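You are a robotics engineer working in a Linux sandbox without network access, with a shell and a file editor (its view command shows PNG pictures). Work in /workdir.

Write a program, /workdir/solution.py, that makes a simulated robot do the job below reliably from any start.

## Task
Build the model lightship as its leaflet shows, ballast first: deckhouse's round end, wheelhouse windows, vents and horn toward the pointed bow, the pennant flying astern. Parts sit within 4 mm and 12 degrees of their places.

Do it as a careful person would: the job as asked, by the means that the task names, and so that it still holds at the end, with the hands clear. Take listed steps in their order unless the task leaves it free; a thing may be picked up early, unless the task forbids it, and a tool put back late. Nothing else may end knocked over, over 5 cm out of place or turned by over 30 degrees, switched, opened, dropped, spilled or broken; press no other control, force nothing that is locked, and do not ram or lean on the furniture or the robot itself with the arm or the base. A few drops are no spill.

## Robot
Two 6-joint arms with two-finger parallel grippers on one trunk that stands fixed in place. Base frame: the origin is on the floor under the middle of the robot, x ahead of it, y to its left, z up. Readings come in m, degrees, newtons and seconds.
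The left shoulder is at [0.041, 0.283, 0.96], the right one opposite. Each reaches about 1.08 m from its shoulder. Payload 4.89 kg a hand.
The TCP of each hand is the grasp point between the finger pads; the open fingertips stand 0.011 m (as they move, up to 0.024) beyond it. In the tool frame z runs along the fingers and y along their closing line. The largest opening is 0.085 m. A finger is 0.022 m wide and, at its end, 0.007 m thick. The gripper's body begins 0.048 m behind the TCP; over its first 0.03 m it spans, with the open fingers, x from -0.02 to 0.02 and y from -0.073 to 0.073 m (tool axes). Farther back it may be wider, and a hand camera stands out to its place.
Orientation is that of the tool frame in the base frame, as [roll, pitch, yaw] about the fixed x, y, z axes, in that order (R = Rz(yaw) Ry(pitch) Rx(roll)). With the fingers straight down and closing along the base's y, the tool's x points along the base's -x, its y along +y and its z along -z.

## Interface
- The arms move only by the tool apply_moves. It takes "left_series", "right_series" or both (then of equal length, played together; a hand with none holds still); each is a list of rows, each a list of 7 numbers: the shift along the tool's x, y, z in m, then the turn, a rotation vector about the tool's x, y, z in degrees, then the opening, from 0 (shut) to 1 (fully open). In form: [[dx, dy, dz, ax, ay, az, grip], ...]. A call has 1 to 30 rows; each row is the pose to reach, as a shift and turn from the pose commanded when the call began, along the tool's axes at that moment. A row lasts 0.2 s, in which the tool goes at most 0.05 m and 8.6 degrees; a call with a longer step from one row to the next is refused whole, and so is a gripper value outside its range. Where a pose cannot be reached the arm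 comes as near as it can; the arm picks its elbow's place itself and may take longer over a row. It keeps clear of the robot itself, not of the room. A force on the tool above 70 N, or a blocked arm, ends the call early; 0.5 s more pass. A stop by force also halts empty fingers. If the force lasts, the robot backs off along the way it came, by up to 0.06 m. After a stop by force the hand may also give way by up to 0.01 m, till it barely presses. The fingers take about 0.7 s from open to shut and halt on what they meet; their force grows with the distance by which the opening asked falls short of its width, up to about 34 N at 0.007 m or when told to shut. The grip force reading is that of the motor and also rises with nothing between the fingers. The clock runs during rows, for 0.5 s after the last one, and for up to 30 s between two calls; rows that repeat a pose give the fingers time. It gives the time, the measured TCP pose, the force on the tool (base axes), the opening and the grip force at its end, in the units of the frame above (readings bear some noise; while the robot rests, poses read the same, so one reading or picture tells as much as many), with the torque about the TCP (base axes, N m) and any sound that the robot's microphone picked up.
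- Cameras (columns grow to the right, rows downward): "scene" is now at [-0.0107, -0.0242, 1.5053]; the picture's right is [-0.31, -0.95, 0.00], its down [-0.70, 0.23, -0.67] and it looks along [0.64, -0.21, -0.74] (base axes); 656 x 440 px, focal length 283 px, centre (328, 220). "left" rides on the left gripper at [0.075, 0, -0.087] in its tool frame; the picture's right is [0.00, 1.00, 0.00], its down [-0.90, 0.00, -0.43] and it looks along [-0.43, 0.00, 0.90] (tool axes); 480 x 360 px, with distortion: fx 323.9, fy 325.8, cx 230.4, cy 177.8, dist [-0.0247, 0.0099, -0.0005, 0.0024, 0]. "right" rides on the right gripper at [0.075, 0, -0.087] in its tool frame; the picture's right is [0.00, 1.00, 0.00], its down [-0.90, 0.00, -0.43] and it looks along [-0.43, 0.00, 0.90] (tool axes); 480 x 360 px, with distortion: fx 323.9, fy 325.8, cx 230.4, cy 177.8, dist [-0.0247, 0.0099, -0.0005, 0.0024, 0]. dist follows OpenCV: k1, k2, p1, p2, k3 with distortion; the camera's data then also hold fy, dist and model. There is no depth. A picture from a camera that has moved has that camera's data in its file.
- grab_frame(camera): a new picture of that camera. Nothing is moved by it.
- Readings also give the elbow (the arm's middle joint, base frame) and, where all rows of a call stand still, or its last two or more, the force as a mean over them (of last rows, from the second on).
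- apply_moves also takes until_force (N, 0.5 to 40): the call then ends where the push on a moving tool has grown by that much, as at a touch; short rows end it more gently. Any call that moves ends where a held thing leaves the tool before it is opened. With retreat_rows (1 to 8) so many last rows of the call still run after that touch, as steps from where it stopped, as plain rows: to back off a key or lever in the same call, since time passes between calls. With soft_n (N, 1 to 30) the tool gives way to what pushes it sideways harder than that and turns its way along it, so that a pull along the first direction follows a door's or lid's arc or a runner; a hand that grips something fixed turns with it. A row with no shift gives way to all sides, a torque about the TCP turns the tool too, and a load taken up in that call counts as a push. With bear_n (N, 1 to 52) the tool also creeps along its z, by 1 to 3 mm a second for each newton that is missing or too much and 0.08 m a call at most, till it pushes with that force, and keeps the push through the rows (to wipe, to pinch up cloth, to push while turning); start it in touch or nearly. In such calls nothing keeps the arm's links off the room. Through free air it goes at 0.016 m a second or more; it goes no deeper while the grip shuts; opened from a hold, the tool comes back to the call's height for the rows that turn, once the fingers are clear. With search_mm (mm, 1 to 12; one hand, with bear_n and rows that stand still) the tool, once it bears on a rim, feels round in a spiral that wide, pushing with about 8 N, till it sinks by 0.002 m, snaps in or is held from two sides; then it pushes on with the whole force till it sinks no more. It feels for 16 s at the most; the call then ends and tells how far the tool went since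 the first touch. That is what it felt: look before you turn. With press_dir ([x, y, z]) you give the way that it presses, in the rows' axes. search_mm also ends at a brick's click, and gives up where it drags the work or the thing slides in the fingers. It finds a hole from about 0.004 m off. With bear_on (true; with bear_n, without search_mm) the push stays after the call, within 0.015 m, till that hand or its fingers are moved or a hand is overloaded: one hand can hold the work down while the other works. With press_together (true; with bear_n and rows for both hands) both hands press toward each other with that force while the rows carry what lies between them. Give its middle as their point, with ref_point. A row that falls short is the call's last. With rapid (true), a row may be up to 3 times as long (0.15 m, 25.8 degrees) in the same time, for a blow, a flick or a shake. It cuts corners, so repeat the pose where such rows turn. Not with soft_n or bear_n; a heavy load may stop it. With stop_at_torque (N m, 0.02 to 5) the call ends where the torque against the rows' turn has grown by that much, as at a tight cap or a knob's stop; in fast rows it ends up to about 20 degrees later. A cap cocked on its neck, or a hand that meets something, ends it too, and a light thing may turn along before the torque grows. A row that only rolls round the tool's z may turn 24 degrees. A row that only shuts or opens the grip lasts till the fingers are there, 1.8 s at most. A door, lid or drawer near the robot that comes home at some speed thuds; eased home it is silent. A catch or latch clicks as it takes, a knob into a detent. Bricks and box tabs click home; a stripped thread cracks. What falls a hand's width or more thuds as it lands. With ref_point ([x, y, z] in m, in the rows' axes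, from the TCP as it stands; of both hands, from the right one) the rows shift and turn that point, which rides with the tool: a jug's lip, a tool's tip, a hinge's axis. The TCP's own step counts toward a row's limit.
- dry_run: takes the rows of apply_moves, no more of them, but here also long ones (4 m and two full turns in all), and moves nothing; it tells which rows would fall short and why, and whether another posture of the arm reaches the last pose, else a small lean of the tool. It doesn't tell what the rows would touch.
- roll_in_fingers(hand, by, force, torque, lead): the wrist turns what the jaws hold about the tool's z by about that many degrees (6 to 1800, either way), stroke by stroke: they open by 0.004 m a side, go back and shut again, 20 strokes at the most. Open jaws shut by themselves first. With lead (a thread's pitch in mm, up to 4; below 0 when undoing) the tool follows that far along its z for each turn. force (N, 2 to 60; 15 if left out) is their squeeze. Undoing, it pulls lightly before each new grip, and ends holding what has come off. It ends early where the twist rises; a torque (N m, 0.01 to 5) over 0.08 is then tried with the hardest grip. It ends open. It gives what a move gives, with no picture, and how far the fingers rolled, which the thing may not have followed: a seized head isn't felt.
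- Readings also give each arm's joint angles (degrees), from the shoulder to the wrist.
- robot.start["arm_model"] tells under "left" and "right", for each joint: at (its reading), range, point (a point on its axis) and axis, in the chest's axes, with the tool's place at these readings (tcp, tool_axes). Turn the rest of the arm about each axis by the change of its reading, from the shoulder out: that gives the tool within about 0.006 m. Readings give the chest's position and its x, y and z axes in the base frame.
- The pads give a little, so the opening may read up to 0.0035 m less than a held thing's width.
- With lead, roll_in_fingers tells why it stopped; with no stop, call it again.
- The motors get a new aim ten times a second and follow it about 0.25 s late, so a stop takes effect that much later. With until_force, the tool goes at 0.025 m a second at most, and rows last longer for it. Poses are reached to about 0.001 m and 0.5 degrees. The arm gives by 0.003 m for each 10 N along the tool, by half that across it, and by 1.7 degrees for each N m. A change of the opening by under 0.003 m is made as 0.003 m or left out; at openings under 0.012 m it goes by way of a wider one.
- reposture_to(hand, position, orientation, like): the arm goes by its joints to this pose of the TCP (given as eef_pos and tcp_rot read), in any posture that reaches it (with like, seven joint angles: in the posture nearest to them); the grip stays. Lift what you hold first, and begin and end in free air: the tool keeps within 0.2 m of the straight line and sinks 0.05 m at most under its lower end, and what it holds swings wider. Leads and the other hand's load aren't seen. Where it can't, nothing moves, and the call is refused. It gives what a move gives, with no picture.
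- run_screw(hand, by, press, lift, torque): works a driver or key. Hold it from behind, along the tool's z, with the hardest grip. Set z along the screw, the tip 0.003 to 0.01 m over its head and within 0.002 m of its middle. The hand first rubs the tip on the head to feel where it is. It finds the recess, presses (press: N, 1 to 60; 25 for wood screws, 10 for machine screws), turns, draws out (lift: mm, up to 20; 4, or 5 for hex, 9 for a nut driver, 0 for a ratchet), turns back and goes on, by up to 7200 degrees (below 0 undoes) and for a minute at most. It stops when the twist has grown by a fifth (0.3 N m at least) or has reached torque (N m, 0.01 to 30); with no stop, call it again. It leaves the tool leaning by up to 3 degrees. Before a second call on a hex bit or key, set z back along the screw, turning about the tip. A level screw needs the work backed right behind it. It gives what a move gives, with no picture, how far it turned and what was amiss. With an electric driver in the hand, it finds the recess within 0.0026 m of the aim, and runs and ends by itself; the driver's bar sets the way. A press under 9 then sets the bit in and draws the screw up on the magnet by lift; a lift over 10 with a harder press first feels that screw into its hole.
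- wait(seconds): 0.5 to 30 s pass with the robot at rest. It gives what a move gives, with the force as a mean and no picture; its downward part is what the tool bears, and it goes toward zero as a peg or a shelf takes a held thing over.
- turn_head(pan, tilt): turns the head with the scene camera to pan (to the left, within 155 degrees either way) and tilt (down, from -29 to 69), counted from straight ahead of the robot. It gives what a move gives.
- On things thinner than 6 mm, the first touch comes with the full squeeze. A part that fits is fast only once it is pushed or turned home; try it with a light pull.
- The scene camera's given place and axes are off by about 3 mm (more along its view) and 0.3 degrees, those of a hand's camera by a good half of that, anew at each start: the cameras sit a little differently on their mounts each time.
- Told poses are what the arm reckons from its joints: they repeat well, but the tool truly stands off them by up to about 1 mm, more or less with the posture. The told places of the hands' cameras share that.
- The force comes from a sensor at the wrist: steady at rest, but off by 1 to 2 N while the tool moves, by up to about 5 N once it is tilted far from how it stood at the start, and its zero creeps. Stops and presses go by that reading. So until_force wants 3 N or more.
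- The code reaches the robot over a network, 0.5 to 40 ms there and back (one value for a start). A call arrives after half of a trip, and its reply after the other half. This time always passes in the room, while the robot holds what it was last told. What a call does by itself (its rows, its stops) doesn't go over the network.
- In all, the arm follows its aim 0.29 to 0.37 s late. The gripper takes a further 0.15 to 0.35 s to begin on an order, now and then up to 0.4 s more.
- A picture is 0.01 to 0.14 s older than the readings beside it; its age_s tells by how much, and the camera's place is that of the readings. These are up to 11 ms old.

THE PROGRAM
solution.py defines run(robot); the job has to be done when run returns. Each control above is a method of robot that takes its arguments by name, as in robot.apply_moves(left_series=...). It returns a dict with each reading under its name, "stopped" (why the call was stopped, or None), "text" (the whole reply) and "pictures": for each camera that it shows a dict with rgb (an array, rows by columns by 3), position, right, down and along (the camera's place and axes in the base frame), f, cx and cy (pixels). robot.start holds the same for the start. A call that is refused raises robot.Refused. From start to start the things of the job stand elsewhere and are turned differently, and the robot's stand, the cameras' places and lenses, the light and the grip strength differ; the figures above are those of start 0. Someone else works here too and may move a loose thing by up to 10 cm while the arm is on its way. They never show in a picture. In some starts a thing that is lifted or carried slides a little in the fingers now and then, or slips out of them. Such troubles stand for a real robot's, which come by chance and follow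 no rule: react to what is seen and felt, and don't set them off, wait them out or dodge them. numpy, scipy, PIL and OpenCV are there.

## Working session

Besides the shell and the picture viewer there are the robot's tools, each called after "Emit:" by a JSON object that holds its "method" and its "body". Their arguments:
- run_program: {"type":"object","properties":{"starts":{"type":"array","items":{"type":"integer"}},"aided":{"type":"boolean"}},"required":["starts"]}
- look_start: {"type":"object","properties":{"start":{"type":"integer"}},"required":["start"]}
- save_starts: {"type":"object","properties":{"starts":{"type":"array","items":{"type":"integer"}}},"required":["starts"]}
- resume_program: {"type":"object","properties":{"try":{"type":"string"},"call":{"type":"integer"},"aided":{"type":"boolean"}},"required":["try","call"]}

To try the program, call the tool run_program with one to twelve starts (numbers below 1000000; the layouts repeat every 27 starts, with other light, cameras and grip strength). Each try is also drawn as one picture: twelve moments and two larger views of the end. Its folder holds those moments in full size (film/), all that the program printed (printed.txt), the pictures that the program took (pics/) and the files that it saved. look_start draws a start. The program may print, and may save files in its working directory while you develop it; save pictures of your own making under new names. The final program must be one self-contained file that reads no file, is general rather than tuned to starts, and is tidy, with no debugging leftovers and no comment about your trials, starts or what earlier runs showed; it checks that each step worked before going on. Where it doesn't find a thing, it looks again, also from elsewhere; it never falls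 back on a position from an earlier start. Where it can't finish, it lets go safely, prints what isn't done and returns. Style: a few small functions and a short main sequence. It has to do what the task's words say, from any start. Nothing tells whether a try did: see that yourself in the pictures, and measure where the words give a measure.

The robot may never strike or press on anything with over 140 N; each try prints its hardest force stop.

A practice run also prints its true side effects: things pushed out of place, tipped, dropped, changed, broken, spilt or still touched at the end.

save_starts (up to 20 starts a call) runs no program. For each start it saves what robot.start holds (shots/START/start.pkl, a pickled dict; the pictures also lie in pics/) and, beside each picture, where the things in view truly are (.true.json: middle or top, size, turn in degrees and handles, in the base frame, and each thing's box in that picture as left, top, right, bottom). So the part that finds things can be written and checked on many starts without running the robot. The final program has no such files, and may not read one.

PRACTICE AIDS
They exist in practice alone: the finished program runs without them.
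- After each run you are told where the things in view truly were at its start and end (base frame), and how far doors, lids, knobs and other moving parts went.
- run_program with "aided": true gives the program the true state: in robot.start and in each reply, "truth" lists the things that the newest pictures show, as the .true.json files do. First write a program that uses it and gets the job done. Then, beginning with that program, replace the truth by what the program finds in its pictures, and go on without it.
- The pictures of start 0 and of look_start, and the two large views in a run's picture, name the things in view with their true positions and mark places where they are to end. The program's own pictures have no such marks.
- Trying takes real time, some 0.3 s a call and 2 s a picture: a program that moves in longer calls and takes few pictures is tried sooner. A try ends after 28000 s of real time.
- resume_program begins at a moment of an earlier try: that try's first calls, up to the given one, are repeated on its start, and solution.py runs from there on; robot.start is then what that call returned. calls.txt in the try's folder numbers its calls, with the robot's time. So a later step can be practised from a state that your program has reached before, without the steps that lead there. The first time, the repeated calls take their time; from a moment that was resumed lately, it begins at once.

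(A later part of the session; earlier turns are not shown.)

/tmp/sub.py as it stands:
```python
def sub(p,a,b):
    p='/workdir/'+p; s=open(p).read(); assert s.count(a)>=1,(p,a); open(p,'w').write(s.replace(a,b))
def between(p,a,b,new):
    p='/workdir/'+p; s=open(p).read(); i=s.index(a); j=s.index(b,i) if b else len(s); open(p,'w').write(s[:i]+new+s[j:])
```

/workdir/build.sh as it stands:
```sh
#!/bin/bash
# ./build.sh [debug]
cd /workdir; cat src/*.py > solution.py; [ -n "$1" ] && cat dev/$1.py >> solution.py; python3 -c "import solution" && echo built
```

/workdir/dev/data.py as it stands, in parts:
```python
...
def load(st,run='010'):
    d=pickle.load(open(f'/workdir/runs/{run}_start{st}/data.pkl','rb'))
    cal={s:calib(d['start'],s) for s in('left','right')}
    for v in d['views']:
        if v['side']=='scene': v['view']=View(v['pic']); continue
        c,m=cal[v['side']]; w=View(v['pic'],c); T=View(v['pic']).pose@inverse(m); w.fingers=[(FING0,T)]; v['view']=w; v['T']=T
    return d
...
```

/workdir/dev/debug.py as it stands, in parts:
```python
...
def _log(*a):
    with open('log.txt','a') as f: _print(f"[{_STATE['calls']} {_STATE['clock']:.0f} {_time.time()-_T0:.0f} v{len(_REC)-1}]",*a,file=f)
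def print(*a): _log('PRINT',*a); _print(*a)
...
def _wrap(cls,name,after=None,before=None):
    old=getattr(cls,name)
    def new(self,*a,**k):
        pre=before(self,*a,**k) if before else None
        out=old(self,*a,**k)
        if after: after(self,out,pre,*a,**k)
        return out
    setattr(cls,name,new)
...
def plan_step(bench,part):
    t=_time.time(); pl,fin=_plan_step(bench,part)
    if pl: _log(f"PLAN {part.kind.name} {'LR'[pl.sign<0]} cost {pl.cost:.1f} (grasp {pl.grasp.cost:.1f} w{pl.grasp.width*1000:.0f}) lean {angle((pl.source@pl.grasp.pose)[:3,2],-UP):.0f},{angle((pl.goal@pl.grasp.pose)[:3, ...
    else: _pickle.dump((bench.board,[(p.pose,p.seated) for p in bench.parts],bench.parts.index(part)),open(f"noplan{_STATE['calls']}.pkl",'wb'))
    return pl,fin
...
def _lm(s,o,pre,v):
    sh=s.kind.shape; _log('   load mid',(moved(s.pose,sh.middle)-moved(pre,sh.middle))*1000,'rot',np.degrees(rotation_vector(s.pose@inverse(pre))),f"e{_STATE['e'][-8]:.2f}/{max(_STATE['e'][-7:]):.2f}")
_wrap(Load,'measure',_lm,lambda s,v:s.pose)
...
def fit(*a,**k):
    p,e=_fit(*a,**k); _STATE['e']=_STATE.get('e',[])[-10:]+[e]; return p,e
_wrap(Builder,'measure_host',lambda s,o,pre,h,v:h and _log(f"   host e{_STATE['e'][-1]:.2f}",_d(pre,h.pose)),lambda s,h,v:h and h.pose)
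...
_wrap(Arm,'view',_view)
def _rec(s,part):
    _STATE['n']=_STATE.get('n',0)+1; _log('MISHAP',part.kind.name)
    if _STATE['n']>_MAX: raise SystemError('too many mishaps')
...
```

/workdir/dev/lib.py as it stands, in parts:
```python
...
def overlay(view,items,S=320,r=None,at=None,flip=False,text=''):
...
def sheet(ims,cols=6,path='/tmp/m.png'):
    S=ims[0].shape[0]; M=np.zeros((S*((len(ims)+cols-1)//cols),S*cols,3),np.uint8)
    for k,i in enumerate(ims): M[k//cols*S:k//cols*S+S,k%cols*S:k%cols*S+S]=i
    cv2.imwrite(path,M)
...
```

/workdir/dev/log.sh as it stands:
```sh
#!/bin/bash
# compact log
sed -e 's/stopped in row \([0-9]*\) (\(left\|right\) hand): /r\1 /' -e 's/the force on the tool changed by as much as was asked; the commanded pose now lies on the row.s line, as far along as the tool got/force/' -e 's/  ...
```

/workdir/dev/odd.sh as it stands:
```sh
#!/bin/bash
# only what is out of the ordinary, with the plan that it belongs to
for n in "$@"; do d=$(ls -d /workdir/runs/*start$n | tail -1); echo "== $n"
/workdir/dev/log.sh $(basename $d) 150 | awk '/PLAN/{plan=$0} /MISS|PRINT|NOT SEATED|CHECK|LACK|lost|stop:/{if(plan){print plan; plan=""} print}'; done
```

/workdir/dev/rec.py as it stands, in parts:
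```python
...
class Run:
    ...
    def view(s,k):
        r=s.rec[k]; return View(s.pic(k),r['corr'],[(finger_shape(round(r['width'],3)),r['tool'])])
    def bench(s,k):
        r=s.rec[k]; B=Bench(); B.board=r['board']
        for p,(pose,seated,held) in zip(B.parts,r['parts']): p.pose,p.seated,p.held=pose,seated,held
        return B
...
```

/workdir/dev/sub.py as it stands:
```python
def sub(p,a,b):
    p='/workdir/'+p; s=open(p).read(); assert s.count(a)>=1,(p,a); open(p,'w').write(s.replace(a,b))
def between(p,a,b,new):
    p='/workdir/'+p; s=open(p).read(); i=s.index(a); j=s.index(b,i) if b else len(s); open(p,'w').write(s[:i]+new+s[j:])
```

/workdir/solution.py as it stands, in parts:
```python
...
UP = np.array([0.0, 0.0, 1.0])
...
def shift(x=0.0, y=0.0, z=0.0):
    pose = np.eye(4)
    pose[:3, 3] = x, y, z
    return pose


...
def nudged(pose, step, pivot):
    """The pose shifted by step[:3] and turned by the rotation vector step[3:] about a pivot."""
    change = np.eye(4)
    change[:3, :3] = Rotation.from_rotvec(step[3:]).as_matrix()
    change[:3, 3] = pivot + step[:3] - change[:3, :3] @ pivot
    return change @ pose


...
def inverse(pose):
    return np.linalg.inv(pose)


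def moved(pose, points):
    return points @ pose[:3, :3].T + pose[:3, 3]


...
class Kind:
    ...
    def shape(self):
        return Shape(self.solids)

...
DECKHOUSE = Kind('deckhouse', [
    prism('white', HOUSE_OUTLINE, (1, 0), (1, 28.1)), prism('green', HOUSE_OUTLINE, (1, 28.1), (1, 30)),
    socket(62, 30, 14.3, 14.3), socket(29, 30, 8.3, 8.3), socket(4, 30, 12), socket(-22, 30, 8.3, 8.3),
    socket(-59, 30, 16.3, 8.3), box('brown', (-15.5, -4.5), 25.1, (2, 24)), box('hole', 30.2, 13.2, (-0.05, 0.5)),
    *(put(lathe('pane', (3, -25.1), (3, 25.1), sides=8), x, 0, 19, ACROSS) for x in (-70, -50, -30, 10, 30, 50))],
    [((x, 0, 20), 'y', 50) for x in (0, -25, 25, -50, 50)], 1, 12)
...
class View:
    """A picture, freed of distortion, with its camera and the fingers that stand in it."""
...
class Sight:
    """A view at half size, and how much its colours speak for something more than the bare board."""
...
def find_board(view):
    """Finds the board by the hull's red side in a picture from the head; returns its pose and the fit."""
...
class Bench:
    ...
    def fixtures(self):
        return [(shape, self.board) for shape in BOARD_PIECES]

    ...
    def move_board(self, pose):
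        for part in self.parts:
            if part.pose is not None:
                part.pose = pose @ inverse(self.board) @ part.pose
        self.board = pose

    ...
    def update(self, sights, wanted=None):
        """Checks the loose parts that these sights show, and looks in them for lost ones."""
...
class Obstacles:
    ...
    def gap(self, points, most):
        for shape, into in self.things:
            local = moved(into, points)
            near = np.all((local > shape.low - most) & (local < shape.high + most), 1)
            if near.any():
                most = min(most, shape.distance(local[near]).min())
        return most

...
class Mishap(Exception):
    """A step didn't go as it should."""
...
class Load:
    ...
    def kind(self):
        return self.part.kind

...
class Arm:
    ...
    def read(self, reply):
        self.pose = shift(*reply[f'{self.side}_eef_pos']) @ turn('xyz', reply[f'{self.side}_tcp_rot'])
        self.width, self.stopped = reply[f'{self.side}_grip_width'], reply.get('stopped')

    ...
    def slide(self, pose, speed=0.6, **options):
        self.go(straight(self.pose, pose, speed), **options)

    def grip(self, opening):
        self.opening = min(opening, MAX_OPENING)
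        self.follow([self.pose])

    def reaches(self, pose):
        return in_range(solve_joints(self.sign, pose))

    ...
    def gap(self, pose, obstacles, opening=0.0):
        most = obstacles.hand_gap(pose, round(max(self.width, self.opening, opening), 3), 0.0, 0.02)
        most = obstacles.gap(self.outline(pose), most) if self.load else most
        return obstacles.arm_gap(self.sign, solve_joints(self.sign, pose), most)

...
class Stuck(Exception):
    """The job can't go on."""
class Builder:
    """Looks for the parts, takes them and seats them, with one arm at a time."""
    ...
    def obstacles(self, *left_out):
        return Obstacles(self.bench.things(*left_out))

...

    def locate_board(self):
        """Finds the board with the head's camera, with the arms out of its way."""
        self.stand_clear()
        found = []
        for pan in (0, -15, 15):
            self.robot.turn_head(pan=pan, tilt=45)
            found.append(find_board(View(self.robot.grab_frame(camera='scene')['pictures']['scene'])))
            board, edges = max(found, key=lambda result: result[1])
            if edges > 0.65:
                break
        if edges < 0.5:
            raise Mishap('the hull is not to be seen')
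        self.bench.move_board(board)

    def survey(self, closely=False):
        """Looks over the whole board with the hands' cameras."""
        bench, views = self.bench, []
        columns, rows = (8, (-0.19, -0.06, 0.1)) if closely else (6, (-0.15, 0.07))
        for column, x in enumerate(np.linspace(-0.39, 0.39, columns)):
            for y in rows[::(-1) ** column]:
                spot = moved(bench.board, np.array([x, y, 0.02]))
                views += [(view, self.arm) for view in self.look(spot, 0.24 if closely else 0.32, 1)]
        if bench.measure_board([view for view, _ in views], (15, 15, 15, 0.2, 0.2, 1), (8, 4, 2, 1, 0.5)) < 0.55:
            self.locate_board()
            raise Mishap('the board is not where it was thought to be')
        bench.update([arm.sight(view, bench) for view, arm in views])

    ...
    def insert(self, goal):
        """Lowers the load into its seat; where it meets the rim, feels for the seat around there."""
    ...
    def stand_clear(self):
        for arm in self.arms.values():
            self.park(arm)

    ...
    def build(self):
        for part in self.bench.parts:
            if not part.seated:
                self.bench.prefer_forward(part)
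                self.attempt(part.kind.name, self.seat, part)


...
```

```bash
cd /workdir && export OMP_NUM_THREADS=1 && cat >> dev/sub.py <<'E'
def cut(P,a,b,new):
    s=open(P).read(); i=s.index(a); j=s.index(b,i) if b else len(s); open(P,'w').write(s[:i]+new+s[j:])
E
cat > /tmp/e.py <<'E'
exec(open('/workdir/dev/sub.py').read())
P='src/k_job.py'
cut(P,'    def locate_board','    def survey','''    def locate_board(self):
        """Finds the board with the head's camera; in doubt, anew with the arms out of its way."""
        found = [find_board(View(self.robot.start['pictures']['scene']))] if self.bench.board is None else []
        for pan in (0, -15, 15):
            if all(edges < 0.65 for _, edges in found):
                self.stand_clear()
                self.robot.turn_head(pan=pan, tilt=45)
                found.append(find_board(View(self.robot.grab_frame(camera='scene')['pictures']['scene'])))
        board, edges = max(found, key=lambda result: result[1])
        if edges < 0.5:
            raise Mishap('the hull is not to be seen')
        self.bench.move_board(board)

''')
P='dev/debug.py'
sub(P,"""def _rec(s,part):
    _STATE['n']=_STATE.get('n',0)+1; _log('MISHAP',part.kind.name)""","""def _rec(s):
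    _STATE['n']=_STATE.get('n',0)+1; _log('MISHAP')""")
sub(P,"""f"e{_STATE['e'][-8]:.2f}/{max(_STATE['e'][-7:]):.2f}")""","""f"e{_STATE['e'][-10]:.2f}/{max(_STATE['e'][-9:]):.2f}")""")
sub(P,"w{pl.grasp.width*1000:.0f})","w{pl.grasp.width*1000:.0f}{' ROUGH'*pl.grasp.rough})")
sub(P,"_REC=[]\n","""_wrap(Builder,'review',lambda s,o,pre:_log('   REVIEW',[p.kind.name for p in s.bench.parts if not p.seated],np.array(_STATE['e'][-14:]).round(2).tolist()))
_REC=[]
""")
sub(P,"_STATE.get('e',[])[-10:]","_STATE.get('e',[])[-20:]")
sub('dev/odd.sh','|lost|','|lost|REVIEW|ROUGH|')
open('build.sh','w').write('''#!/bin/bash
# ./build.sh [debug] [drop]
cd /workdir; cat src/*.py > solution.py; for x in "$@"; do cat dev/$x.py >> solution.py; done; python3 -c "import solution" && echo built
''')
open('dev/drop.py','w').write('''

# ======== practice: open the fingers once after each first lift
_MAX=60
_DROPPED=set()
_take=Builder.take
def _take_and_drop(s,part,plan,sights):
    _take(s,part,plan,sights)
    if part not in _DROPPED and part.kind is not DECKHOUSE:
        _DROPPED.add(part); arm=s.arm; rng=np.random.default_rng(_STATE['calls'])
        for _ in range(30):
            to=nudged(arm.pose,np.append(rng.normal(0,.014,3)*(1,1,0),rng.normal(0,.2,3)),moved(arm.pose,.02*UP))
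            y=moved(inverse(s.bench.board)@to@arm.load.pose,part.kind.shape.middle)[1]
            if y<-.185: to=shift(*(s.bench.board[:3,1]*(-.185-y)+.004*UP))@to
            if arm.reaches(to) and min(arm.gap(between(arm.pose,to,k),s.obstacles()) for k in(.3,.6,1))>.003:
                arm.slide(to); break
        arm.grip(arm.width+.012)
        raise Mishap('DROPPED on purpose')
Builder.take=_take_and_drop
_attempt=Builder.attempt
def _go_on(s,name,step,*a):
    if name=='review': raise Stuck('no review')
    try: return _attempt(s,name,step,*a)
    except Stuck as e:
        print('STUCK',e)
        if not a or any(p.host is a[0] for p in s.bench.parts): raise
Builder.attempt=_go_on
_ps=plan_step
def plan_step(b,p):
    pl,f=_ps(b,p)
    if pl is None: raise Stuck('no plan')
    return pl,f
''')
E
python3 /tmp/e.py && ./build.sh debug drop
cat > /tmp/a.py <<'E'
import sys,time; sys.path.insert(0,'/workdir/dev')
from rec import *
R=Run(130)
B=R.bench(12); 
for p in B.parts: p.pose=None
mc=np.array([105.,105,85]); sights=[]
for k in range(12):
    s=Sight(R.view(k),B.fixtures(),mc); mc=s.mat_colour; sights.append(s)
t=time.time(); B.update(sights); print(time.time()-t)
print([ (p.kind.name[:5],p.pose is not None and (moved(inverse(B.board),p.centre)*1000).round().tolist()) for p in B.parts])
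R=Run(139); B=R.bench(56); sights=[Sight(R.view(k),B.fixtures(),mc) for k in (56,57)]
t=time.time(); B.update(sights,B.parts[4]); print(time.time()-t, (inverse(B.board)@B.parts[4].pose).round(3))
t=time.time(); pl,f=plan_step(B,B.parts[4]); print(time.time()-t,pl.cost,pl.grasp.width,pl.grasp.rough)
E
python3 /tmp/a.py
```

```text
built
26.695191621780396
[('balla', [-262.0, -212.0, 15.0]), ('deckh', [412.0, 30.0, 15.0]), ('cowl ', [20.0, -131.0, 25.0]), ('cowl ', [140.0, -83.0, 25.0]), ('lifeb', [-84.0, -178.0, 16.0]), ('funne', [232.0, -190.0, 11.0]), ('wheel', [434.0, -121.0, 19.0]), ('fog h', [138.0, -204.0, 4.0]), ('penna', [-344.0, 140.0, 41.0]), ('windl', [313.0, -174.0, 20.0]), ('skyli', [-306.0, 88.0, 17.0]), ('mast', [-369.0, -121.0, 70.0]), ('mast', [380.0, -121.0, 69.0]), ('lante', [-300.0, -66.0, 20.0]), ('lante', [-331.0, 42.0, 19.0])]
1.3047235012054443 [[-0.96 -0.08  0.28 -0.05]
 [ 0.29 -0.23  0.93 -0.14]
 [-0.01  0.97  0.24  0.01]
 [ 0.    0.    0.    1.  ]]
15.142319202423096 8.059521771094555 0.0316 False
```

Emit:
{"method": "run_program", "body": {"starts": [162,163,164,165], "aided": true}}

```text
start 162: the program ran to its end; ended at 3511 s after 1627 calls; force stops 0; side effects: none; picture: runs/015_start162/film.png
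truly, at the start (base frame, m): ballast block middle [0.992, 0.238, 0.762], turned 5.0 degrees; deckhouse middle [0.813, -0.523, 0.76], turned -102.0 degrees; blue pennant middle [0.67, 0.151, 0.783], turned -54.0 degrees; skylight middle [0.752, 0.172, 0.762], turned 57.0 degrees; mast middle [0.725, 0.287, 0.814], turned -94.0 degrees; lifeboat middle [0.75, 0.029, 0.754], turned -102.0 degrees; cowl vent middle [0.624, -0.069, 0.77], turned 10.0 degrees; ship funnel middle [0.882, -0.46, 0.782], turned 153.0 degrees; cowl vent middle [0.623, -0.33, 0.77], turned 115.0 degrees; wheelhouse middle [0.643, -0.19, 0.763], turned -4.0 degrees; mast middle [0.676, -0.461, 0.815], turned -94.0 degrees; fog horn middle [0.717, -0.388, 0.753], turned 151.0 degrees; windlass middle [0.75, -0.395, 0.765], turned -61.0 degrees; masthead lantern middle [0.907, 0.228, 0.764], turned -147.0 degrees; masthead lantern middle [0.956, 0.184, 0.764], turned 155.0 degrees
truly, at the end (base frame, m): deckhouse middle [0.822, -0.089, 0.841], turned -95.0 degrees; blue pennant middle [0.836, 0.11, 0.851], turned -94.0 degrees; skylight middle [0.832, 0.058, 0.83], turned 86.0 degrees; mast middle [0.829, 0.019, 0.874], turned 169.0 degrees; lifeboat middle [0.827, -0.031, 0.86], turned -95.0 degrees; cowl vent middle [0.824, -0.067, 0.868], turned -95.0 degrees; ship funnel middle [0.821, -0.093, 0.88], turned 31.0 degrees; cowl vent middle [0.819, -0.117, 0.868], turned -95.0 degrees; wheelhouse middle [0.816, -0.151, 0.868], turned -95.0 degrees; mast middle [0.813, -0.197, 0.874], turned 2.0 degrees; fog horn middle [0.815, -0.156, 0.9], turned -95.0 degrees; windlass middle [0.81, -0.243, 0.833], turned 86.0 degrees; masthead lantern middle [0.829, 0.018, 0.947], turned -144.0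 degrees; masthead lantern middle [0.813, -0.197, 0.947], turned 114.0 degrees
ballast: DROPPED on purpose
cowl vent: DROPPED on purpose
cowl vent: DROPPED on purpose
cowl vent: the fingers shut to 0 mm, not on it
lifeboat: DROPPED on purpose
lifeboat: the fingers shut to 26 mm, not on it
lifeboat: it does not go into its seat
funnel: DROPPED on purpose
funnel: the right arm stopped short: None
funnel: the left arm stopped short: stopped in row 14 (left hand): the held thing left the tool; the commanded pose is now the measured one
wheelhouse: DROPPED on purpose
fog horn: DROPPED on purpose
pennant: DROPPED on purpose
pennant: the fingers shut to 0 mm, not on it
pennant: the fingers shut to 0 mm, not on it
pennant: the fingers shut to 0 mm, not on it
windlass: DROPPED on purpose
skylight: DROPPED on purpose
mast: DROPPED on purpose
mast: DROPPED on purpose
lantern: DROPPED on purpose
lantern: DROPPED on purpose
lantern: the left arm stopped short: stopped in row 1 (left hand): the held thing left the tool; the commanded pose is now the measured one
Giving up: no review.
The lightship is built.

start 163: the program ran to its end; ended at 5120 s after 1891 calls; force stops 0; side effects: ship funnel on the floor; picture: runs/015_start163/film.png
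truly, at the start (base frame, m): ballast block middle [0.599, 0.132, 0.761], turned 12.0 degrees; deckhouse middle [0.793, -0.441, 0.761], turned 96.0 degrees; blue pennant middle [0.647, 0.28, 0.783], turned -55.0 degrees; skylight middle [0.942, 0.251, 0.762], turned 66.0 degrees; mast middle [0.689, 0.36, 0.814], turned -92.0 degrees; lifeboat middle [0.642, -0.009, 0.762], turned 32.0 degrees; cowl vent middle [0.711, 0.198, 0.77], turned -110.0 degrees; ship funnel middle [0.574, -0.318, 0.776], turned -32.0 degrees; cowl vent middle [0.623, 0.229, 0.77], turned -132.0 degrees; wheelhouse middle [0.617, -0.178, 0.763], turned 6.0 degrees; mast middle [0.666, -0.39, 0.815], turned -92.0 degrees; fog horn middle [0.715, -0.28, 0.756], turned -92.0 degrees; windlass middle [0.755, -0.272, 0.765], turned 12.0 degrees; masthead lantern middle [0.959, 0.309, 0.764], turned 113.0 degrees; masthead lantern middle [0.86, 0.303, 0.764], turned -134.0 degrees; lightship hull middle [0.798, -0.014, 0.791], turned -92.0 degrees
truly, at the end (base frame, m): deckhouse middle [0.798, -0.014, 0.841], turned -92.0 degrees; blue pennant middle [0.804, 0.186, 0.851], turned -92.0 degrees; mast middle [0.69, 0.36, 0.814], turned -92.0 degrees; lifeboat middle [0.642, -0.068, 0.76], turned 4.0 degrees; cowl vent middle [0.641, 0.245, 0.753], turned 159.0 degrees; ship funnel middle [0.189, -0.369, 0.011], turned 108.0 degrees; wheelhouse middle [0.796, -0.075, 0.868], turned -92.0 degrees; mast middle [0.624, 0.185, 0.759], turned -78.0 degrees; windlass middle [0.793, -0.168, 0.833], turned 88.0 degrees; masthead lantern middle [0.96, 0.309, 0.764], turned 113.0 degrees; masthead lantern middle [0.861, 0.303, 0.764], turned -134.0 degrees
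truly, parts that move: gift box right lid wing turns from 90 (shut) to 0 (open) degrees: 0 at the start, 0 to 0 on the way, 0 at the end
ballast: DROPPED on purpose
cowl vent: DROPPED on purpose
cowl vent: the left arm stopped short: stopped in row 4 (left hand): the held thing left the tool; the commanded pose is now the measured one
cowl vent: DROPPED on purpose
cowl vent: the fingers shut to 0 mm, not on it
cowl vent: the fingers shut to 0 mm, not on it
STUCK no plan
lifeboat: the fingers shut to 0 mm, not on it
STUCK no plan
funnel: DROPPED on purpose
STUCK the funnel is not to be found
wheelhouse: DROPPED on purpose
fog horn: DROPPED on purpose
pennant: DROPPED on purpose
windlass: DROPPED on purpose
skylight: DROPPED on purpose
STUCK no plan
mast: DROPPED on purpose
mast: it is still not in its place
mast: it is still not in its place
mast: it is still not in its place
mast: it is still not in its place
mast: it is still not in its place
mast: it is still not in its place
mast: it is still not in its place
mast: it is still not in its place
mast: it is still not in its place
STUCK too many mishaps with the mast
Giving up: too many mishaps with the mast.
Not in place: cowl vent, lifeboat, funnel, skylight, mast, mast, lantern, lantern.

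start 164: the program ran to its end; ended at 2833 s after 1356 calls; force stops 0; side effects: ship mast1 on the floor; picture: runs/015_start164/film.png
truly, at the start (base frame, m): ballast block middle [0.691, 0.299, 0.762], turned 90.0 degrees; deckhouse middle [0.801, -0.391, 0.761], turned -52.0 degrees; blue pennant middle [0.801, 0.314, 0.783], turned 116.0 degrees; skylight middle [0.564, 0.285, 0.762], turned -100.0 degrees; mast middle [0.628, 0.343, 0.814], turned -84.0 degrees; lifeboat middle [0.616, 0.064, 0.762], turned 112.0 degrees; cowl vent middle [0.695, 0.12, 0.77], turned 118.0 degrees; ship funnel middle [0.647, -0.406, 0.782], turned 160.0 degrees; cowl vent middle [0.628, -0.332, 0.77], turned -23.0 degrees; wheelhouse middle [0.914, -0.29, 0.77], turned 31.0 degrees; mast middle [0.704, -0.403, 0.815], turned -84.0 degrees; fog horn middle [0.773, -0.274, 0.756], turned -7.0 degrees; windlass middle [0.627, -0.139, 0.764], turned -158.0 degrees; masthead lantern middle [0.558, 0.117, 0.761], turned 29.0 degrees; masthead lantern middle [0.879, 0.264, 0.764], turned 119.0 degrees; blue child t-shirt middle [0.711, 0.532, 0.762], its own corners (two of the hem, then the upper outer ends) [[0.664, 0.504, 0.743], [0.715, 0.538, 0.742], [0.75, 0.474, 0.741], [0.656, 0.642, 0.741]], the middle of its top edge [0.753, 0.572, 0.742], 22% lying open
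truly, at the end (base frame, m): deckhouse middle [0.785, -0.013, 0.841], turned -85.0 degrees; blue pennant middle [0.765, 0.186, 0.851], turned -84.0 degrees; skylight middle [0.717, -0.055, 0.762], turned 135.0 degrees; mast middle [0.442, 0.162, 0.008], turned 166.0 degrees; lifeboat middle [0.78, 0.045, 0.86], turned 95.0 degrees; cowl vent middle [0.783, 0.009, 0.868], turned -88.0 degrees; ship funnel middle [0.786, -0.017, 0.88], turned -106.0 degrees; cowl vent middle [0.788, -0.042, 0.868], turned -85.0 degrees; wheelhouse middle [0.79, -0.075, 0.868], turned -84.0 degrees; mast middle [0.796, -0.12, 0.874], turned 120.0 degrees; fog horn middle [0.791, -0.08, 0.9], turned -84.0 degrees; windlass middle [0.8, -0.167, 0.833], turned 96.0 degrees; masthead lantern middle [0.561, 0.117, 0.762], turned 32.0 degrees; masthead lantern middle [0.879, 0.264, 0.764], turned 119.0 degrees
ballast: DROPPED on purpose
cowl vent: DROPPED on purpose
cowl vent: DROPPED on purpose
lifeboat: DROPPED on purpose
lifeboat: the fingers shut to 21 mm, not on it
funnel: DROPPED on purpose
wheelhouse: DROPPED on purpose
fog horn: DROPPED on purpose
fog horn: the left arm stopped short: None
STUCK no plan
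pennant: DROPPED on purpose
windlass: DROPPED on purpose
windlass: it has moved
windlass: it has moved
windlass: it has moved
windlass: it has moved
windlass: it has moved
windlass: it has moved
windlass: it has moved
windlass: it has moved
skylight: DROPPED on purpose
skylight: the right arm stopped short: stopped in row 20 (right hand): the held thing left the tool; the commanded pose is now the measured one
skylight: the right arm stopped short: stopped in row 18 (right hand): the held thing left the tool; the commanded pose is now the measured one
STUCK no plan
mast: DROPPED on purpose
mast: DROPPED on purpose
STUCK the mast is not to be found
Giving up: the mast is not to be found.
Not in place: fog horn, skylight, mast, lantern, lantern.

start 165: the program ran to its end; ended at 3005 s after 1423 calls; force stops 1, the hardest at 70 N; side effects: ship mast2 on the floor; picture: runs/015_start165/film.png
truly, at the start (base frame, m): ballast block middle [0.793, 0.155, 0.762], turned 113.0 degrees; deckhouse middle [0.526, -0.544, 0.76], turned -90.0 degrees; blue pennant middle [0.678, 0.182, 0.783], turned -36.0 degrees; skylight middle [0.6, 0.089, 0.762], turned 72.0 degrees; mast middle [0.65, 0.232, 0.814], turned -94.0 degrees; lifeboat middle [0.56, 0.032, 0.762], turned -106.0 degrees; cowl vent middle [0.682, 0.061, 0.77], turned 76.0 degrees; ship funnel middle [0.547, -0.368, 0.782], turned 23.0 degrees; cowl vent middle [0.699, -0.417, 0.771], turned -15.0 degrees; wheelhouse middle [0.647, -0.506, 0.77], turned 53.0 degrees; mast middle [0.599, -0.516, 0.815], turned -94.0 degrees; fog horn middle [0.549, -0.241, 0.756], turned -113.0 degrees; windlass middle [0.801, -0.439, 0.765], turned 84.0 degrees; masthead lantern middle [0.861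, 0.133, 0.764], turned -32.0 degrees; masthead lantern middle [0.709, 0.099, 0.764], turned 52.0 degrees; lightship hull middle [0.745, -0.145, 0.791], turned -94.0 degrees
truly, at the end (base frame, m): deckhouse middle [0.745, -0.145, 0.841], turned -94.0 degrees; blue pennant middle [0.759, 0.054, 0.851], turned -94.0 degrees; skylight middle [0.755, 0.003, 0.83], turned 86.0 degrees; mast middle [0.65, 0.232, 0.814], turned -94.0 degrees; lifeboat middle [0.749, -0.087, 0.86], turned 86.0 degrees; cowl vent middle [0.747, -0.123, 0.868], turned -94.0 degrees; ship funnel middle [0.744, -0.149, 0.88], turned -145.0 degrees; cowl vent middle [0.743, -0.173, 0.868], turned -97.0 degrees; wheelhouse middle [0.74, -0.206, 0.868], turned -94.0 degrees; mast middle [0.836, -0.761, 0.008], turned 73.0 degrees; fog horn middle [0.739, -0.212, 0.9], turned -94.0 degrees; windlass middle [0.734, -0.299, 0.833], turned 86.0 degrees; masthead lantern middle [0.861, 0.133, 0.764], turned -32.0 degrees; masthead lantern middle [0.709, 0.099, 0.764], turned 52.0 degrees
ballast: the fingers shut to 0 mm, not on it
ballast: DROPPED on purpose
cowl vent: DROPPED on purpose
cowl vent: it does not go into its seat
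cowl vent: it is still not in its place
cowl vent: DROPPED on purpose
lifeboat: DROPPED on purpose
lifeboat: the fingers shut to 21 mm, not on it
lifeboat: the fingers shut to 21 mm, not on it
funnel: DROPPED on purpose
wheelhouse: DROPPED on purpose
fog horn: DROPPED on purpose
pennant: DROPPED on purpose
windlass: DROPPED on purpose
windlass: it has moved
skylight: DROPPED on purpose
mast: DROPPED on purpose
STUCK the mast is not to be found
Giving up: the mast is not to be found.
Not in place: mast, mast, lantern, lantern.
```

```bash
cd /workdir && cat > dev/plans.sh <<'E'
#!/bin/bash
for n in "$@"; do d=$(ls -d /workdir/runs/*start$n | tail -1); echo "== $n"
/workdir/dev/log.sh $(basename $d) 200 | grep -E "PLAN|PRINT|MISS|NOT SEATED|LACK|REVIEW" | sed -E -e 's/^\[([0-9]+) [0-9]+ [0-9]+ v([0-9]+)\]/\1v\2/' -e 's/PLAN (cowl |fog )?//; s/ cost / /; s/grasp //; s/\.[0-9]*( |\])/\1/g; s/ [0-9]+s$//; s/ from//; s/STOP at/>/; s/tilt /t/g; s/lean /l/; s/PRINT [a-z ]*: (DROPPED) on purpose/\1/; s/PRINT [a-z ]*:/!/; s/MISS .*/MISS/' | awk '/MISS|DROPPED/{printf " %s",$2; next} {printf "\n%s",$0} END{print ""}' | cut -c1-170; done
E
chmod +x dev/plans.sh; dev/plans.sh 162 163 | awk 'NR<132'
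```

```text
== 162

47v13 ballast L 3 (2 w26) l15,15 t0 [-338 151 15] DROPPED
71v16 ballast L 3 (2 w26) l15,15 t0 [-340 142 15]
99v22 deckhouse R 0 (0 w50) l4,0 t4 [433 20 14 ]
124v28 vent R 0 (0 w15) l0,0 t0 [253 -181 24] DROPPED MISS
148v31 vent R 7 (7 w13) l1,1 t89 [236 -157 7] > [2 -130 7] t89
167v34 vent R 10 (6 w49) l1,1 t89 [-9 -135 6] > [-154 -163 7] t89
188v37 vent R 12 (4 w15) l32,60 t90 [-162 -174 7]
216v43 vent R 0 (0 w15) l0,0 t0 [-8 -197 24] DROPPED MISS
240v46 vent R 7 (6 w13) l8,8 t92 [-0 -158 7] > [188 -184 9 ] t92
259v49 vent L 17 (8 w13) l31,60 t91 [179 -175 6] > [-10 -174 11] t0
286v54 vent R 7 (6 w13) l2,2 t91 [-10 -149 7] > [-0 -183 7] t91
293v55 ! the fingers shut to 0 mm, not on it
303v57 vent R 10 (9 w13) l1,1 t91 [-10 -148 6] > [-0 -183 7] t91
322v60 vent L 16 (8 w13) l30,60 t90 [-9 -175 7 ] > [-10 -174 11] t0
349v65 vent R 0 (0 w15) l1,0 t1 [-10 -176 25 ]
375v71 lifeboat L 6 (2 w49) l13,13 t77 [-113 -78 8] > [-12 -177 6] t77 DROPPED MISS
402v74 lifeboat R 11 (5 w49) l26,26 t79 [-118 -72 8] > [-10 -171 7] t79
410v75 ! the fingers shut to 26 mm, not on it
421v77 lifeboat L 5 (3 w16 ROUGH) l0,0 t78 [-118 -69 7] > [-159 -178 13 ] t78
431v78 LACK 3.7 MISS
444v80 lifeboat R 7 (3 w32) l12,12 t78 [-160 -173 7] > [-13 -175 7 ] t78
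465v83 lifeboat L 9 (4 w49) l33,45 t78 [-9 -174 7] > [-10 -175 12] t0
491v88 lifeboat L 5 (1 w21) l39,30 t17 [-8 -174 15] MISS MISS MISS MISS MISS MISS MISS MISS MISS MISS MISS MISS MISS
582v104 ! it does not go into its seat
600v106 NOT SEATED lifeboat [48 -192 -97]mm [-36 40 78]d e0.77
600v106 lifeboat R 3 (1 w21) l20,30 t50 [-12 -188 15] MISS
633v113 funnel R 0 (0 w22) l0,0 t0 [366 86 35] DROPPED MISS
657v116 funnel R 8 (2 w22) l32,60 t91 [336 78 12 ]
673v119 ! the right arm stopped short: None
690v123 NOT SEATED funnel [-8 -171 -98]mm [-86 -64 -96]d e0.78
690v123 funnel L 2 (2 w22) l4,4 t90 [2 -146 11] > [-16 -151 11] t90
712v126 NOT SEATED funnel [-18 -155 -97]mm [89 -37 58]d e0.80
712v126 funnel L 7 (2 w22) l31,60 t91 [-11 -175 11]
720v127 ! the left arm stopped short: r14 the held thing left the tool; the commanded pose is now the measured one
737v131 NOT SEATED funnel [-32 -156 -98]mm [97 -34 86]d e0.78
737v131 funnel L 8 (2 w22) l30,60 t90 [-17 -172 11] MISS
772v138 wheelhouse R 4 (0 w40) l41,45 t86 [111 -170 16] DROPPED MISS
796v141 wheelhouse R 5 (0 w40) l41,45 t86 [108 -180 16]
822v147 horn R 9 (7 w30) l1,1 t90 [304 -82 5] > [-2 -168 8] t90 DROPPED
847v150 horn R 10 (7 w30) l6,6 t87 [312 -88 7] > [108 -169 6] t87
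867v153 horn R 15 (7 w28) l48,45 t92 [99 -175 6] > [-300 -120 20] t0
895v158 horn L 5 (2 w28) l31,30 t1 [-306 -120 28]
921v164 pennant L 4 (2 w12) l15,15 t1 [-229 -165 39 ] DROPPED MISS
945v167 pennant R 3 (3 w8 ROUGH) l0,0 t91 [-259 -170 6] > [-90 -182 12] t91
953v168 ! the fingers shut to 0 mm, not on it
965v170 pennant R 4 (3 w8 ROUGH) l0,0 t90 [-259 -169 5] > [-90 -180 12] t90
973v171 ! the fingers shut to 0 mm, not on it
985v173 pennant L 4 (4 w29 ROUGH) l0,0 t90 [-260 -169 5] > [-90 -181 12 ] t90
991v174 ! the fingers shut to 0 mm, not on it
1001v176 pennant R 8 (5 w12) l2,2 t91 [-243 -175 6] > [-90 -183 6] t91
1022v179 pennant R 17 (7 w12) l30,60 t90 [-119 -175 6] > [-9 -189 11] t0
1047v184 pennant L 2 (1 w12) l0,0 t0 [-11 -175 39] MISS MISS MISS MISS
1096v194 windlass R 7 (4 w24) l22,22 t98 [374 -62 10] > [-16 -175 11] t98 DROPPED MISS
1121v197 windlass R 5 (3 w12 ROUGH) l20,20 t99 [362 -80 10] > [-10 -168 17] t99 MISS
1140v200 windlass L 10 (4 w24) l53,45 t98 [-7 -175 10 ] > [-10 -175 12] t0
1167v205 windlass R 1 (0 w17) l1,0 t1 [-9 -174 18] MISS MISS
1205v213 skylight L 1 (0 w34) l15,15 t0 [-257 -85 16] > [-237 -120 20] t0 DROPPED MISS
1230v216 skylight L 1 (0 w34) l6,6 t84 [-242 -78 13] > [-13 -175 13] t84
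1250v219 skylight R 6 (2 w34) l41,45 t86 [-10 -174 14] > [-237 -120 20] t0
1279v224 skylight L 2 (1 w30) l0,0 t0 [-237 -119 24 ] MISS MISS MISS MISS MISS
1331v235 mast R 0 (0 w16) l0,0 t0 [380 -120 68] DROPPED MISS
1361v240 mast R 2 (1 w11) l7,7 t101 [326 -84 19] > [-8 -126 28 ] t101 MISS
1381v243 mast L 2 (0 w16) l3,3 t92 [-9 -174 6] > [9 -129 10] t92 MISS
1402v246 mast R 7 (2 w16) l46,45 t91 [-9 -175 6]
1432v252 mast L 0 (0 w16) l15,15 t0 [-369 -120 68] DROPPED MISS
1462v257 mast L 4 (2 w16) l7,7 t90 [-368 -28 7] > [-6 -125 7] t90 MISS
1483v260 mast L 8 (2 w16) l47,45 t91 [-9 -174 6]
1509v266 lantern L 2 (0 w24) l30,30 t1 [-282 118 18] DROPPED MISS
1533v269 lantern L 2 (0 w24) l30,30 t1 [-278 109 18]
1559v275 lantern L 0 (0 w24) l14,15 t1 [-323 66 18] DROPPED MISS
1583v278 lantern L 2 (0 w24) l8,8 t86 [-316 98 11] > [-4 -157 11] t86
1591v279 ! the left arm stopped short: r1 the held thing left the tool; the commanded pose is now the measured one
1606v283 lantern L 0 (0 w24) l15,15 t0 [-316 89 18]
1625v287 PRINT Giving up: no review.
1627v287 PRINT The lightship is built.
== 163

46v13 ballast R 2 (0 w26) l11,0 t11 [-139 -203 16 ] DROPPED MISS
75v16 ballast L 2 (0 w26) l0,0 t0 [-108 -181 16 ]
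102v22 deckhouse R 0 (0 w50) l4,0 t4 [427 8 15]
131v28 vent L 0 (0 w15) l0,0 t0 [-209 -92 24] DROPPED MISS
162v33 vent R 8 (4 w37 ROUGH) l20,20 t90 [-238 -157 6] > [-22 -88 13] t90 MISS
183v36 vent R 0 (0 w15) l0,0 t0 [4 -105 24]
210v42 vent L 7 (4 w18 ROUGH) l20,20 t91 [-249 -151 7] > [-79 -181 14] t91
217v43 ! the left arm stopped short: r4 the held thing left the tool; the commanded pose is now the measured one
233v47 vent L 3 (3 w18 ROUGH) l0,0 t88 [-248 -150 7] > [-13 -92 13 ] t88 DROPPED MISS
257v50 vent L 3 (3 w18 ROUGH) l0,0 t88 [-253 -150 7] > [-13 -92 13 ] t88
263v51 ! the fingers shut to 0 mm, not on it
273v53 vent L 9 (3 w18 ROUGH) l40,40 t88 [-255 -145 7 ] > [-177 -173 13 ] t88
281v54 ! the fingers shut to 0 mm, not on it
291v56 PRINT STUCK no plan
298v58 lifeboat L 13 (5 w32 ROUGH) l20,62 t156 [50 -172 14 ] > [-6 -174 12] t76
306v59 ! the fingers shut to 0 mm, not on it
316v61 PRINT STUCK no plan
324v63 funnel R 0 (0 w22) l0,0 t0 [311 -214 30] DROPPED MISS
468v104 PRINT STUCK the funnel is not to be found
474v106 wheelhouse R 5 (0 w40) l41,45 t86 [169 -175 16] DROPPED MISS
498v109 wheelhouse L 1 (0 w40) l23,20 t128 [164 -152 29] > [-10 -103 15] t85
519v112 wheelhouse R 4 (0 w40) l41,45 t86 [-9 -114 16]
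549v118 horn R 1 (0 w12) l3,3 t43 [269 -74 10 ] > [-0 -124 8] t43 DROPPED
574v121 horn R 4 (3 w28) l8,8 t91 [269 -60 7] > [-19 -122 6] t91
593v124 horn R 16 (7 w28) l47,45 t92 [-9 -125 6] > [-300 -120 20] t0 MISS
635v132 horn L 14 (6 w28) l30,60 t89 [-292 -48 7] > [-300 -120 20] t0
662v137 horn L 2 (1 w28) l16,15 t1 [-300 -125 28] > [-90 -120 20] t0
686v142 horn R 1 (1 w28) l7,0 t7 [-84 -118 28]
714v148 pennant L 7 (2 w12) l18,45 t63 [-311 -180 7] DROPPED
740v151 pennant L 7 (3 w4 ROUGH) l20,20 t90 [-305 -165 5] > [-205 -148 12] t90 MISS
759v154 pennant R 14 (7 w12) l45,45 t90 [-191 -174 6] > [-9 -129 11] t0
786v159 pennant L 2 (1 w12) l0,0 t0 [-9 -114 38]
816v165 windlass R 1 (0 w24) l1,0 t1 [260 -35 18] DROPPED MISS
840v168 windlass R 14 (5 w24) l24,75 t99 [275 -59 10] > [140 -120 20] t0
866v173 windlass R 1 (1 w17) l1,0 t1 [140 -120 26]
892v179 skylight L 2 (1 w30) l1,0 t1 [-268 135 17 ] DROPPED MISS
918v182 PRINT STUCK no plan
925v184 mast R 0 (0 w16) l0,0 t0 [380 -120 68] DROPPED MISS
955v189 mast R 3 (2 w16) l3,3 t92 [406 -193 4] > [-193 -125 11] t92 MISS
977v192 mast R 3 (1 w11) l5,5 t105 [-189 -173 16] > [-31 -82 34] t105 MISS
998v195 mast L 3 (2 w16) l4,4 t90 [-10 -122 7] > [-175 -128 7] t90 MISS
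1019v198 mast L 3 (1 w11) l3,3 t105 [-187 -172 16] > [-32 -83 34] t105 MISS
1038v201 mast R 4 (2 w16) l5,5 t90 [-11 -122 7] > [-195 -126 7] t90 MISS
1053v202 ! it is still not in its place
1064v204 mast R 2 (1 w11) l4,4 t105 [-189 -173 16] > [-26 -80 34] t105 MISS
1085v207 mast R 3 (2 w16) l3,3 t90 [-11 -123 7] > [-191 -127 7] t90 MISS
1106v210 mast R 2 (1 w11) l7,7 t105 [-180 -175 16] > [-17 -78 34] t105
1127v213 mast R 2 (2 w16) l3,3 t90 [-11 -122 9] > [-213 -131 7] t90 MISS
1148v216 mast R 3 (2 w11) l5,5 t102 [-195 -181 13] > [-14 -77 29] t102 MISS
1162v217 ! it is still not in its place
1171v219 mast L 4 (2 w16) l6,6 t90 [-13 -123 7] > [-162 -134 7] t90 MISS
1192v222 mast L 3 (2 w11) l7,7 t102 [-188 -181 13] > [6 -79 29] t102 MISS
```

```bash
cd /workdir && export OMP_NUM_THREADS=1 && dev/plans.sh 164 165 | grep -v "t[01] \[[-0-9 ]*\] DROPPED" | cut -c1-110; cat > dev/showgrasp.py <<'E'
import sys; sys.path.insert(0,'/workdir/dev')
from rec import *
# start:view:partindex -> inspect view, pregrasp view, next view
ims=[]
for a in sys.argv[1:]:
    n,k,i=map(int,a.split(':')); R=Run(n); p=R.bench(k).parts[i]
    for j in (k-1,k,k+1):
        ims.append(overlay(R.view(j),[(p.kind.shape,p.pose)],S=240,r=85,text=f'{n} v{j}'))
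sheet(ims)
E
python3 dev/showgrasp.py 162:55:3 162:168:8 162:171:8 162:174:8 163:51:3 163:54:3 163:59:4 162:75:4
```

```text
== 164

70v16 ballast L 2 (0 w26) l0,0 t0 [-302 -61 16]
98v22 deckhouse R 0 (0 w50) l0,0 t0 [378 -21 15]
148v31 vent R 16 (8 w13) l30,60 t90 [298 -159 6] > [-0 -175 11] t0
175v36 vent R 12 (4 w13) l43,60 t100 [-2 -209 4] > [-0 -175 11] t0
200v41 vent L 0 (0 w15) l1,0 t1 [0 -176 24]
251v50 vent R 7 (4 w14 ROUGH) l20,20 t88 [-168 -85 7] > [171 -187 13 ] t88 MISS
273v53 vent R 12 (4 w15) l32,60 t89 [170 -176 7] MISS
331v63 lifeboat L 8 (6 w32) l14,14 t76 [-108 -168 7] > [-7 -177 6] t76
337v64 ! the fingers shut to 21 mm, not on it
347v66 lifeboat L 7 (3 w32) l12,12 t78 [-106 -172 8] > [-7 -177 6] t78
366v69 lifeboat R 8 (4 w49) l31,45 t76 [-10 -174 7] > [-10 -175 12] t0
392v74 lifeboat L 4 (1 w21) l30,30 t0 [-10 -175 15]
450v85 funnel R 1 (1 w21) l5,5 t100 [405 -220 7] > [-20 -153 21] t100 MISS
469v88 funnel L 2 (2 w22) l1,1 t91 [-12 -172 11] > [-7 -151 12] t91
490v91 funnel L 6 (2 w22) l46,45 t91 [-9 -173 11]
543v100 wheelhouse R 1 (0 w36) l5,5 t85 [315 95 20 ] > [-2 -183 17] t85
563v103 wheelhouse L 5 (1 w36) l26,60 t86 [-9 -173 18] > [268 -120 20] t0
592v108 wheelhouse R 0 (0 w40) l1,0 t1 [267 -120 32]
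619v114 horn R 2 (1 w12) l16,16 t44 [258 -37 10 ] > [-0 -176 8] t44 DROPPED MISS
649v119 horn R 11 (4 w28) l59,30 t89 [215 -65 8 ] > [-300 -120 20] t0
678v124 horn L 4 (1 w28) l32,30 t2 [-306 -120 28]
697v127 ! the left arm stopped short: None
759v145 NOT SEATED fog horn [-76 -7 -56]mm [-10 -4 -113]d e0.66
759v145 PRINT STUCK no plan
796v152 pennant L 14 (7 w12) l45,45 t90 [-379 9 20] > [-8 -161 11] t0
821v157 pennant R 6 (2 w12) l39,30 t69 [-14 -209 4] > [-18 -164 11] t0
847v162 pennant L 2 (1 w12) l0,0 t0 [-9 -174 39]
876v168 windlass R 1 (0 w24) l13,15 t2 [108 -169 18] DROPPED MISS
900v171 windlass L 13 (2 w24) l54,60 t114 [105 -202 9] > [140 -120 20] t0
930v176 windlass R 1 (0 w24) l16,15 t1 [139 -119 26]
933v177 ! it has moved
942v179 windlass R 1 (0 w24) l14,15 t1 [140 -119 26]
945v180 ! it has moved
954v182 windlass R 1 (0 w24) l14,15 t1 [140 -119 26]
957v183 ! it has moved
966v185 windlass R 1 (0 w24) l14,15 t1 [140 -119 27 ]
969v186 ! it has moved
978v188 windlass R 1 (0 w24) l14,15 t1 [140 -119 27 ]
981v189 ! it has moved
990v191 windlass R 1 (0 w24) l14,15 t2 [140 -119 26]
993v192 ! it has moved
1002v194 windlass R 1 (0 w24) l14,15 t1 [139 -119 26]
1005v195 ! it has moved
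1014v197 windlass R 1 (0 w24) l14,15 t1 [140 -119 27]
1017v198 ! it has moved
1026v200 windlass R 1 (0 w24) l14,15 t1 [140 -119 27 ]
1082v211 skylight R 10 (5 w34) l1,64 t151 [-352 -232 9] > [-13 -174 13] t86
1092v212 ! the right arm stopped short: r20 the held thing left the tool; the commanded pose is now the measur
1107v216 skylight R 14 (8 w34) l45,19 t150 [-23 -89 14] > [-13 -174 13] t86
1116v217 ! the right arm stopped short: r18 the held thing left the tool; the commanded pose is now the measur
1131v221 PRINT STUCK no plan
1167v228 mast R 4 (2 w16) l5,5 t86 [441 -44 4] > [-8 -125 6] t86 MISS
1187v231 mast R 8 (2 w16) l31,60 t91 [-11 -175 6]
1355v278 PRINT STUCK the mast is not to be found
1355v278 PRINT Giving up: the mast is not to be found.
1356v278 PRINT Not in place: fog horn, skylight, mast, lantern, lantern.
== 165

46v13 ballast L 2 (0 w26) l0,0 t0 [-302 27 16]
52v14 ! the fingers shut to 0 mm, not on it
68v18 ballast R 3 (2 w60) l6,0 t6 [-220 47 15] DROPPED
95v21 ballast R 3 (1 w60) l1,0 t1 [-229 43 16]
120v27 deckhouse R 1 (0 w50) l5,0 t5 [413 -191 14]
170v36 vent R 6 (5 w15) l13,13 t89 [293 -28 7] > [2 -171 7] t89
190v39 vent R 13 (7 w15) l46,45 t89 [-8 -175 6] MISS MISS MISS MISS MISS MISS MISS MISS MISS MISS MISS MISS MI
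269v55 ! it does not go into its seat
285v57 NOT SEATED cowl vent [-24 -173 -104]mm [-49 -84 70]d e0.69
285v57 vent L 6 (5 w15) l13,13 t90 [-7 -177 6] > [2 -171 7] t90
308v60 NOT SEATED cowl vent [-27 -166 -104]mm [-48 -85 71]d e0.72
308v60 vent L 6 (5 w15) l14,14 t90 [-10 -171 6] > [2 -171 7] t90
331v63 NOT SEATED cowl vent [-28 -169 -104]mm [-48 -85 72]d e0.72
331v63 vent L 6 (5 w15) l13,13 t90 [-10 -174 7 ] > [2 -171 7] t90
354v66 NOT SEATED cowl vent [-28 -169 -104]mm [-48 -85 71]d e0.72
354v66 vent L 6 (5 w15) l14,14 t90 [-10 -174 7] > [2 -171 7] t90
377v69 NOT SEATED cowl vent [-27 -166 -104]mm [-48 -85 72]d e0.72
377v69 vent L 6 (5 w15) l13,13 t90 [-10 -171 6] > [2 -171 7] t90
391v70 ! it is still not in its place
402v72 NOT SEATED cowl vent [-28 -165 -104]mm [-48 -86 71]d e0.71
402v72 vent L 6 (5 w15) l14,14 t90 [-11 -171 6] > [2 -171 7] t90
425v75 NOT SEATED cowl vent [-28 -167 -104]mm [-48 -86 72]d e0.73
425v75 vent L 6 (5 w15) l13,13 t90 [-11 -172 7 ] > [2 -171 7] t90
448v78 NOT SEATED cowl vent [-27 -169 -104]mm [-49 -84 71]d e0.72
448v78 vent L 6 (5 w15) l13,13 t90 [-10 -174 7 ] > [2 -171 7] t90
471v81 NOT SEATED cowl vent [-27 -169 -104]mm [-49 -85 71]d e0.69
471v81 vent L 6 (5 w15) l13,13 t90 [-10 -174 7] > [2 -171 7] t90
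494v84 NOT SEATED cowl vent [-28 -166 -104]mm [-47 -85 73]d e0.71
494v84 vent L 13 (5 w15) l19,75 t89 [-11 -171 7] MISS
554v94 vent R 8 (3 w8 ROUGH) l20,20 t89 [-181 -42 7 ] > [-11 -162 13 ] t89
561v95 LACK 1.4 MISS
573v97 vent R 9 (3 w18) l44,45 t89 [-11 -158 7]
601v103 lifeboat R 4 (1 w21) l30,30 t2 [-163 -196 16] DROPPED
625v106 lifeboat L 7 (3 w32) l14,14 t76 [-157 -170 8 ] > [-162 -172 6] t76
632v107 ! the fingers shut to 21 mm, not on it
642v109 lifeboat L 8 (6 w32) l14,14 t76 [-158 -171 7] > [-162 -172 6] t76
648v110 ! the fingers shut to 21 mm, not on it
658v112 lifeboat L 10 (4 w32) l14,14 t76 [-160 -171 7 ] > [-13 -175 6] t76
679v115 lifeboat L 8 (4 w49) l32,45 t77 [-9 -175 7] > [-10 -175 12] t0
707v120 lifeboat L 4 (1 w21) l31,30 t1 [-10 -175 16 ]
760v129 funnel R 3 (2 w21) l7,7 t90 [264 -168 11] > [-8 -151 11] t90
781v132 funnel R 5 (0 w22) l31,60 t91 [-10 -175 11 ]
820v139 LACK 0.2
841v143 wheelhouse R 7 (2 w36) l60,35 t180 [395 -26 24] > [1 -174 15] t85
862v146 wheelhouse R 4 (0 w40) l56,30 t86 [-10 -175 17]
888v152 horn R 6 (2 w12) l43,0 t43 [109 -188 10 ] DROPPED MISS
912v155 horn R 6 (2 w12) l43,0 t43 [112 -186 10]
965v164 pennant L 14 (6 w12) l25,25 t62 [-337 -101 17] > [-341 -65 9] t62
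985v167 pennant R 9 (6 w12) l2,2 t90 [-323 -39 6] > [-21 -147 6 ] t90
1007v170 pennant R 8 (5 w12) l2,2 t90 [-8 -175 4] > [3 -147 6] t90
1026v173 pennant R 14 (7 w12) l30,60 t90 [-10 -174 5] > [-10 -161 11] t0
1051v178 pennant L 2 (1 w12) l0,0 t0 [-10 -175 39] MISS
1111v188 windlass R 8 (2 w17) l32,60 t92 [292 81 13] > [140 -120 20] t0
1136v193 windlass R 1 (1 w17) l0,0 t0 [140 -119 26]
1139v194 ! it has moved
1148v196 windlass R 1 (1 w17) l1,0 t1 [140 -119 26]
1201v205 skylight R 3 (3 w32) l5,5 t85 [-228 -165 16] > [-10 -171 15] t85
1222v208 skylight L 6 (1 w30) l25,60 t85 [-9 -174 15] > [-10 -175 12] t0
1251v213 skylight R 2 (1 w30) l9,0 t9 [-7 -174 15]
1422v260 PRINT STUCK the mast is not to be found
1422v260 PRINT Giving up: the mast is not to be found.
1423v260 PRINT Not in place: mast, mast, lantern, lantern.
```

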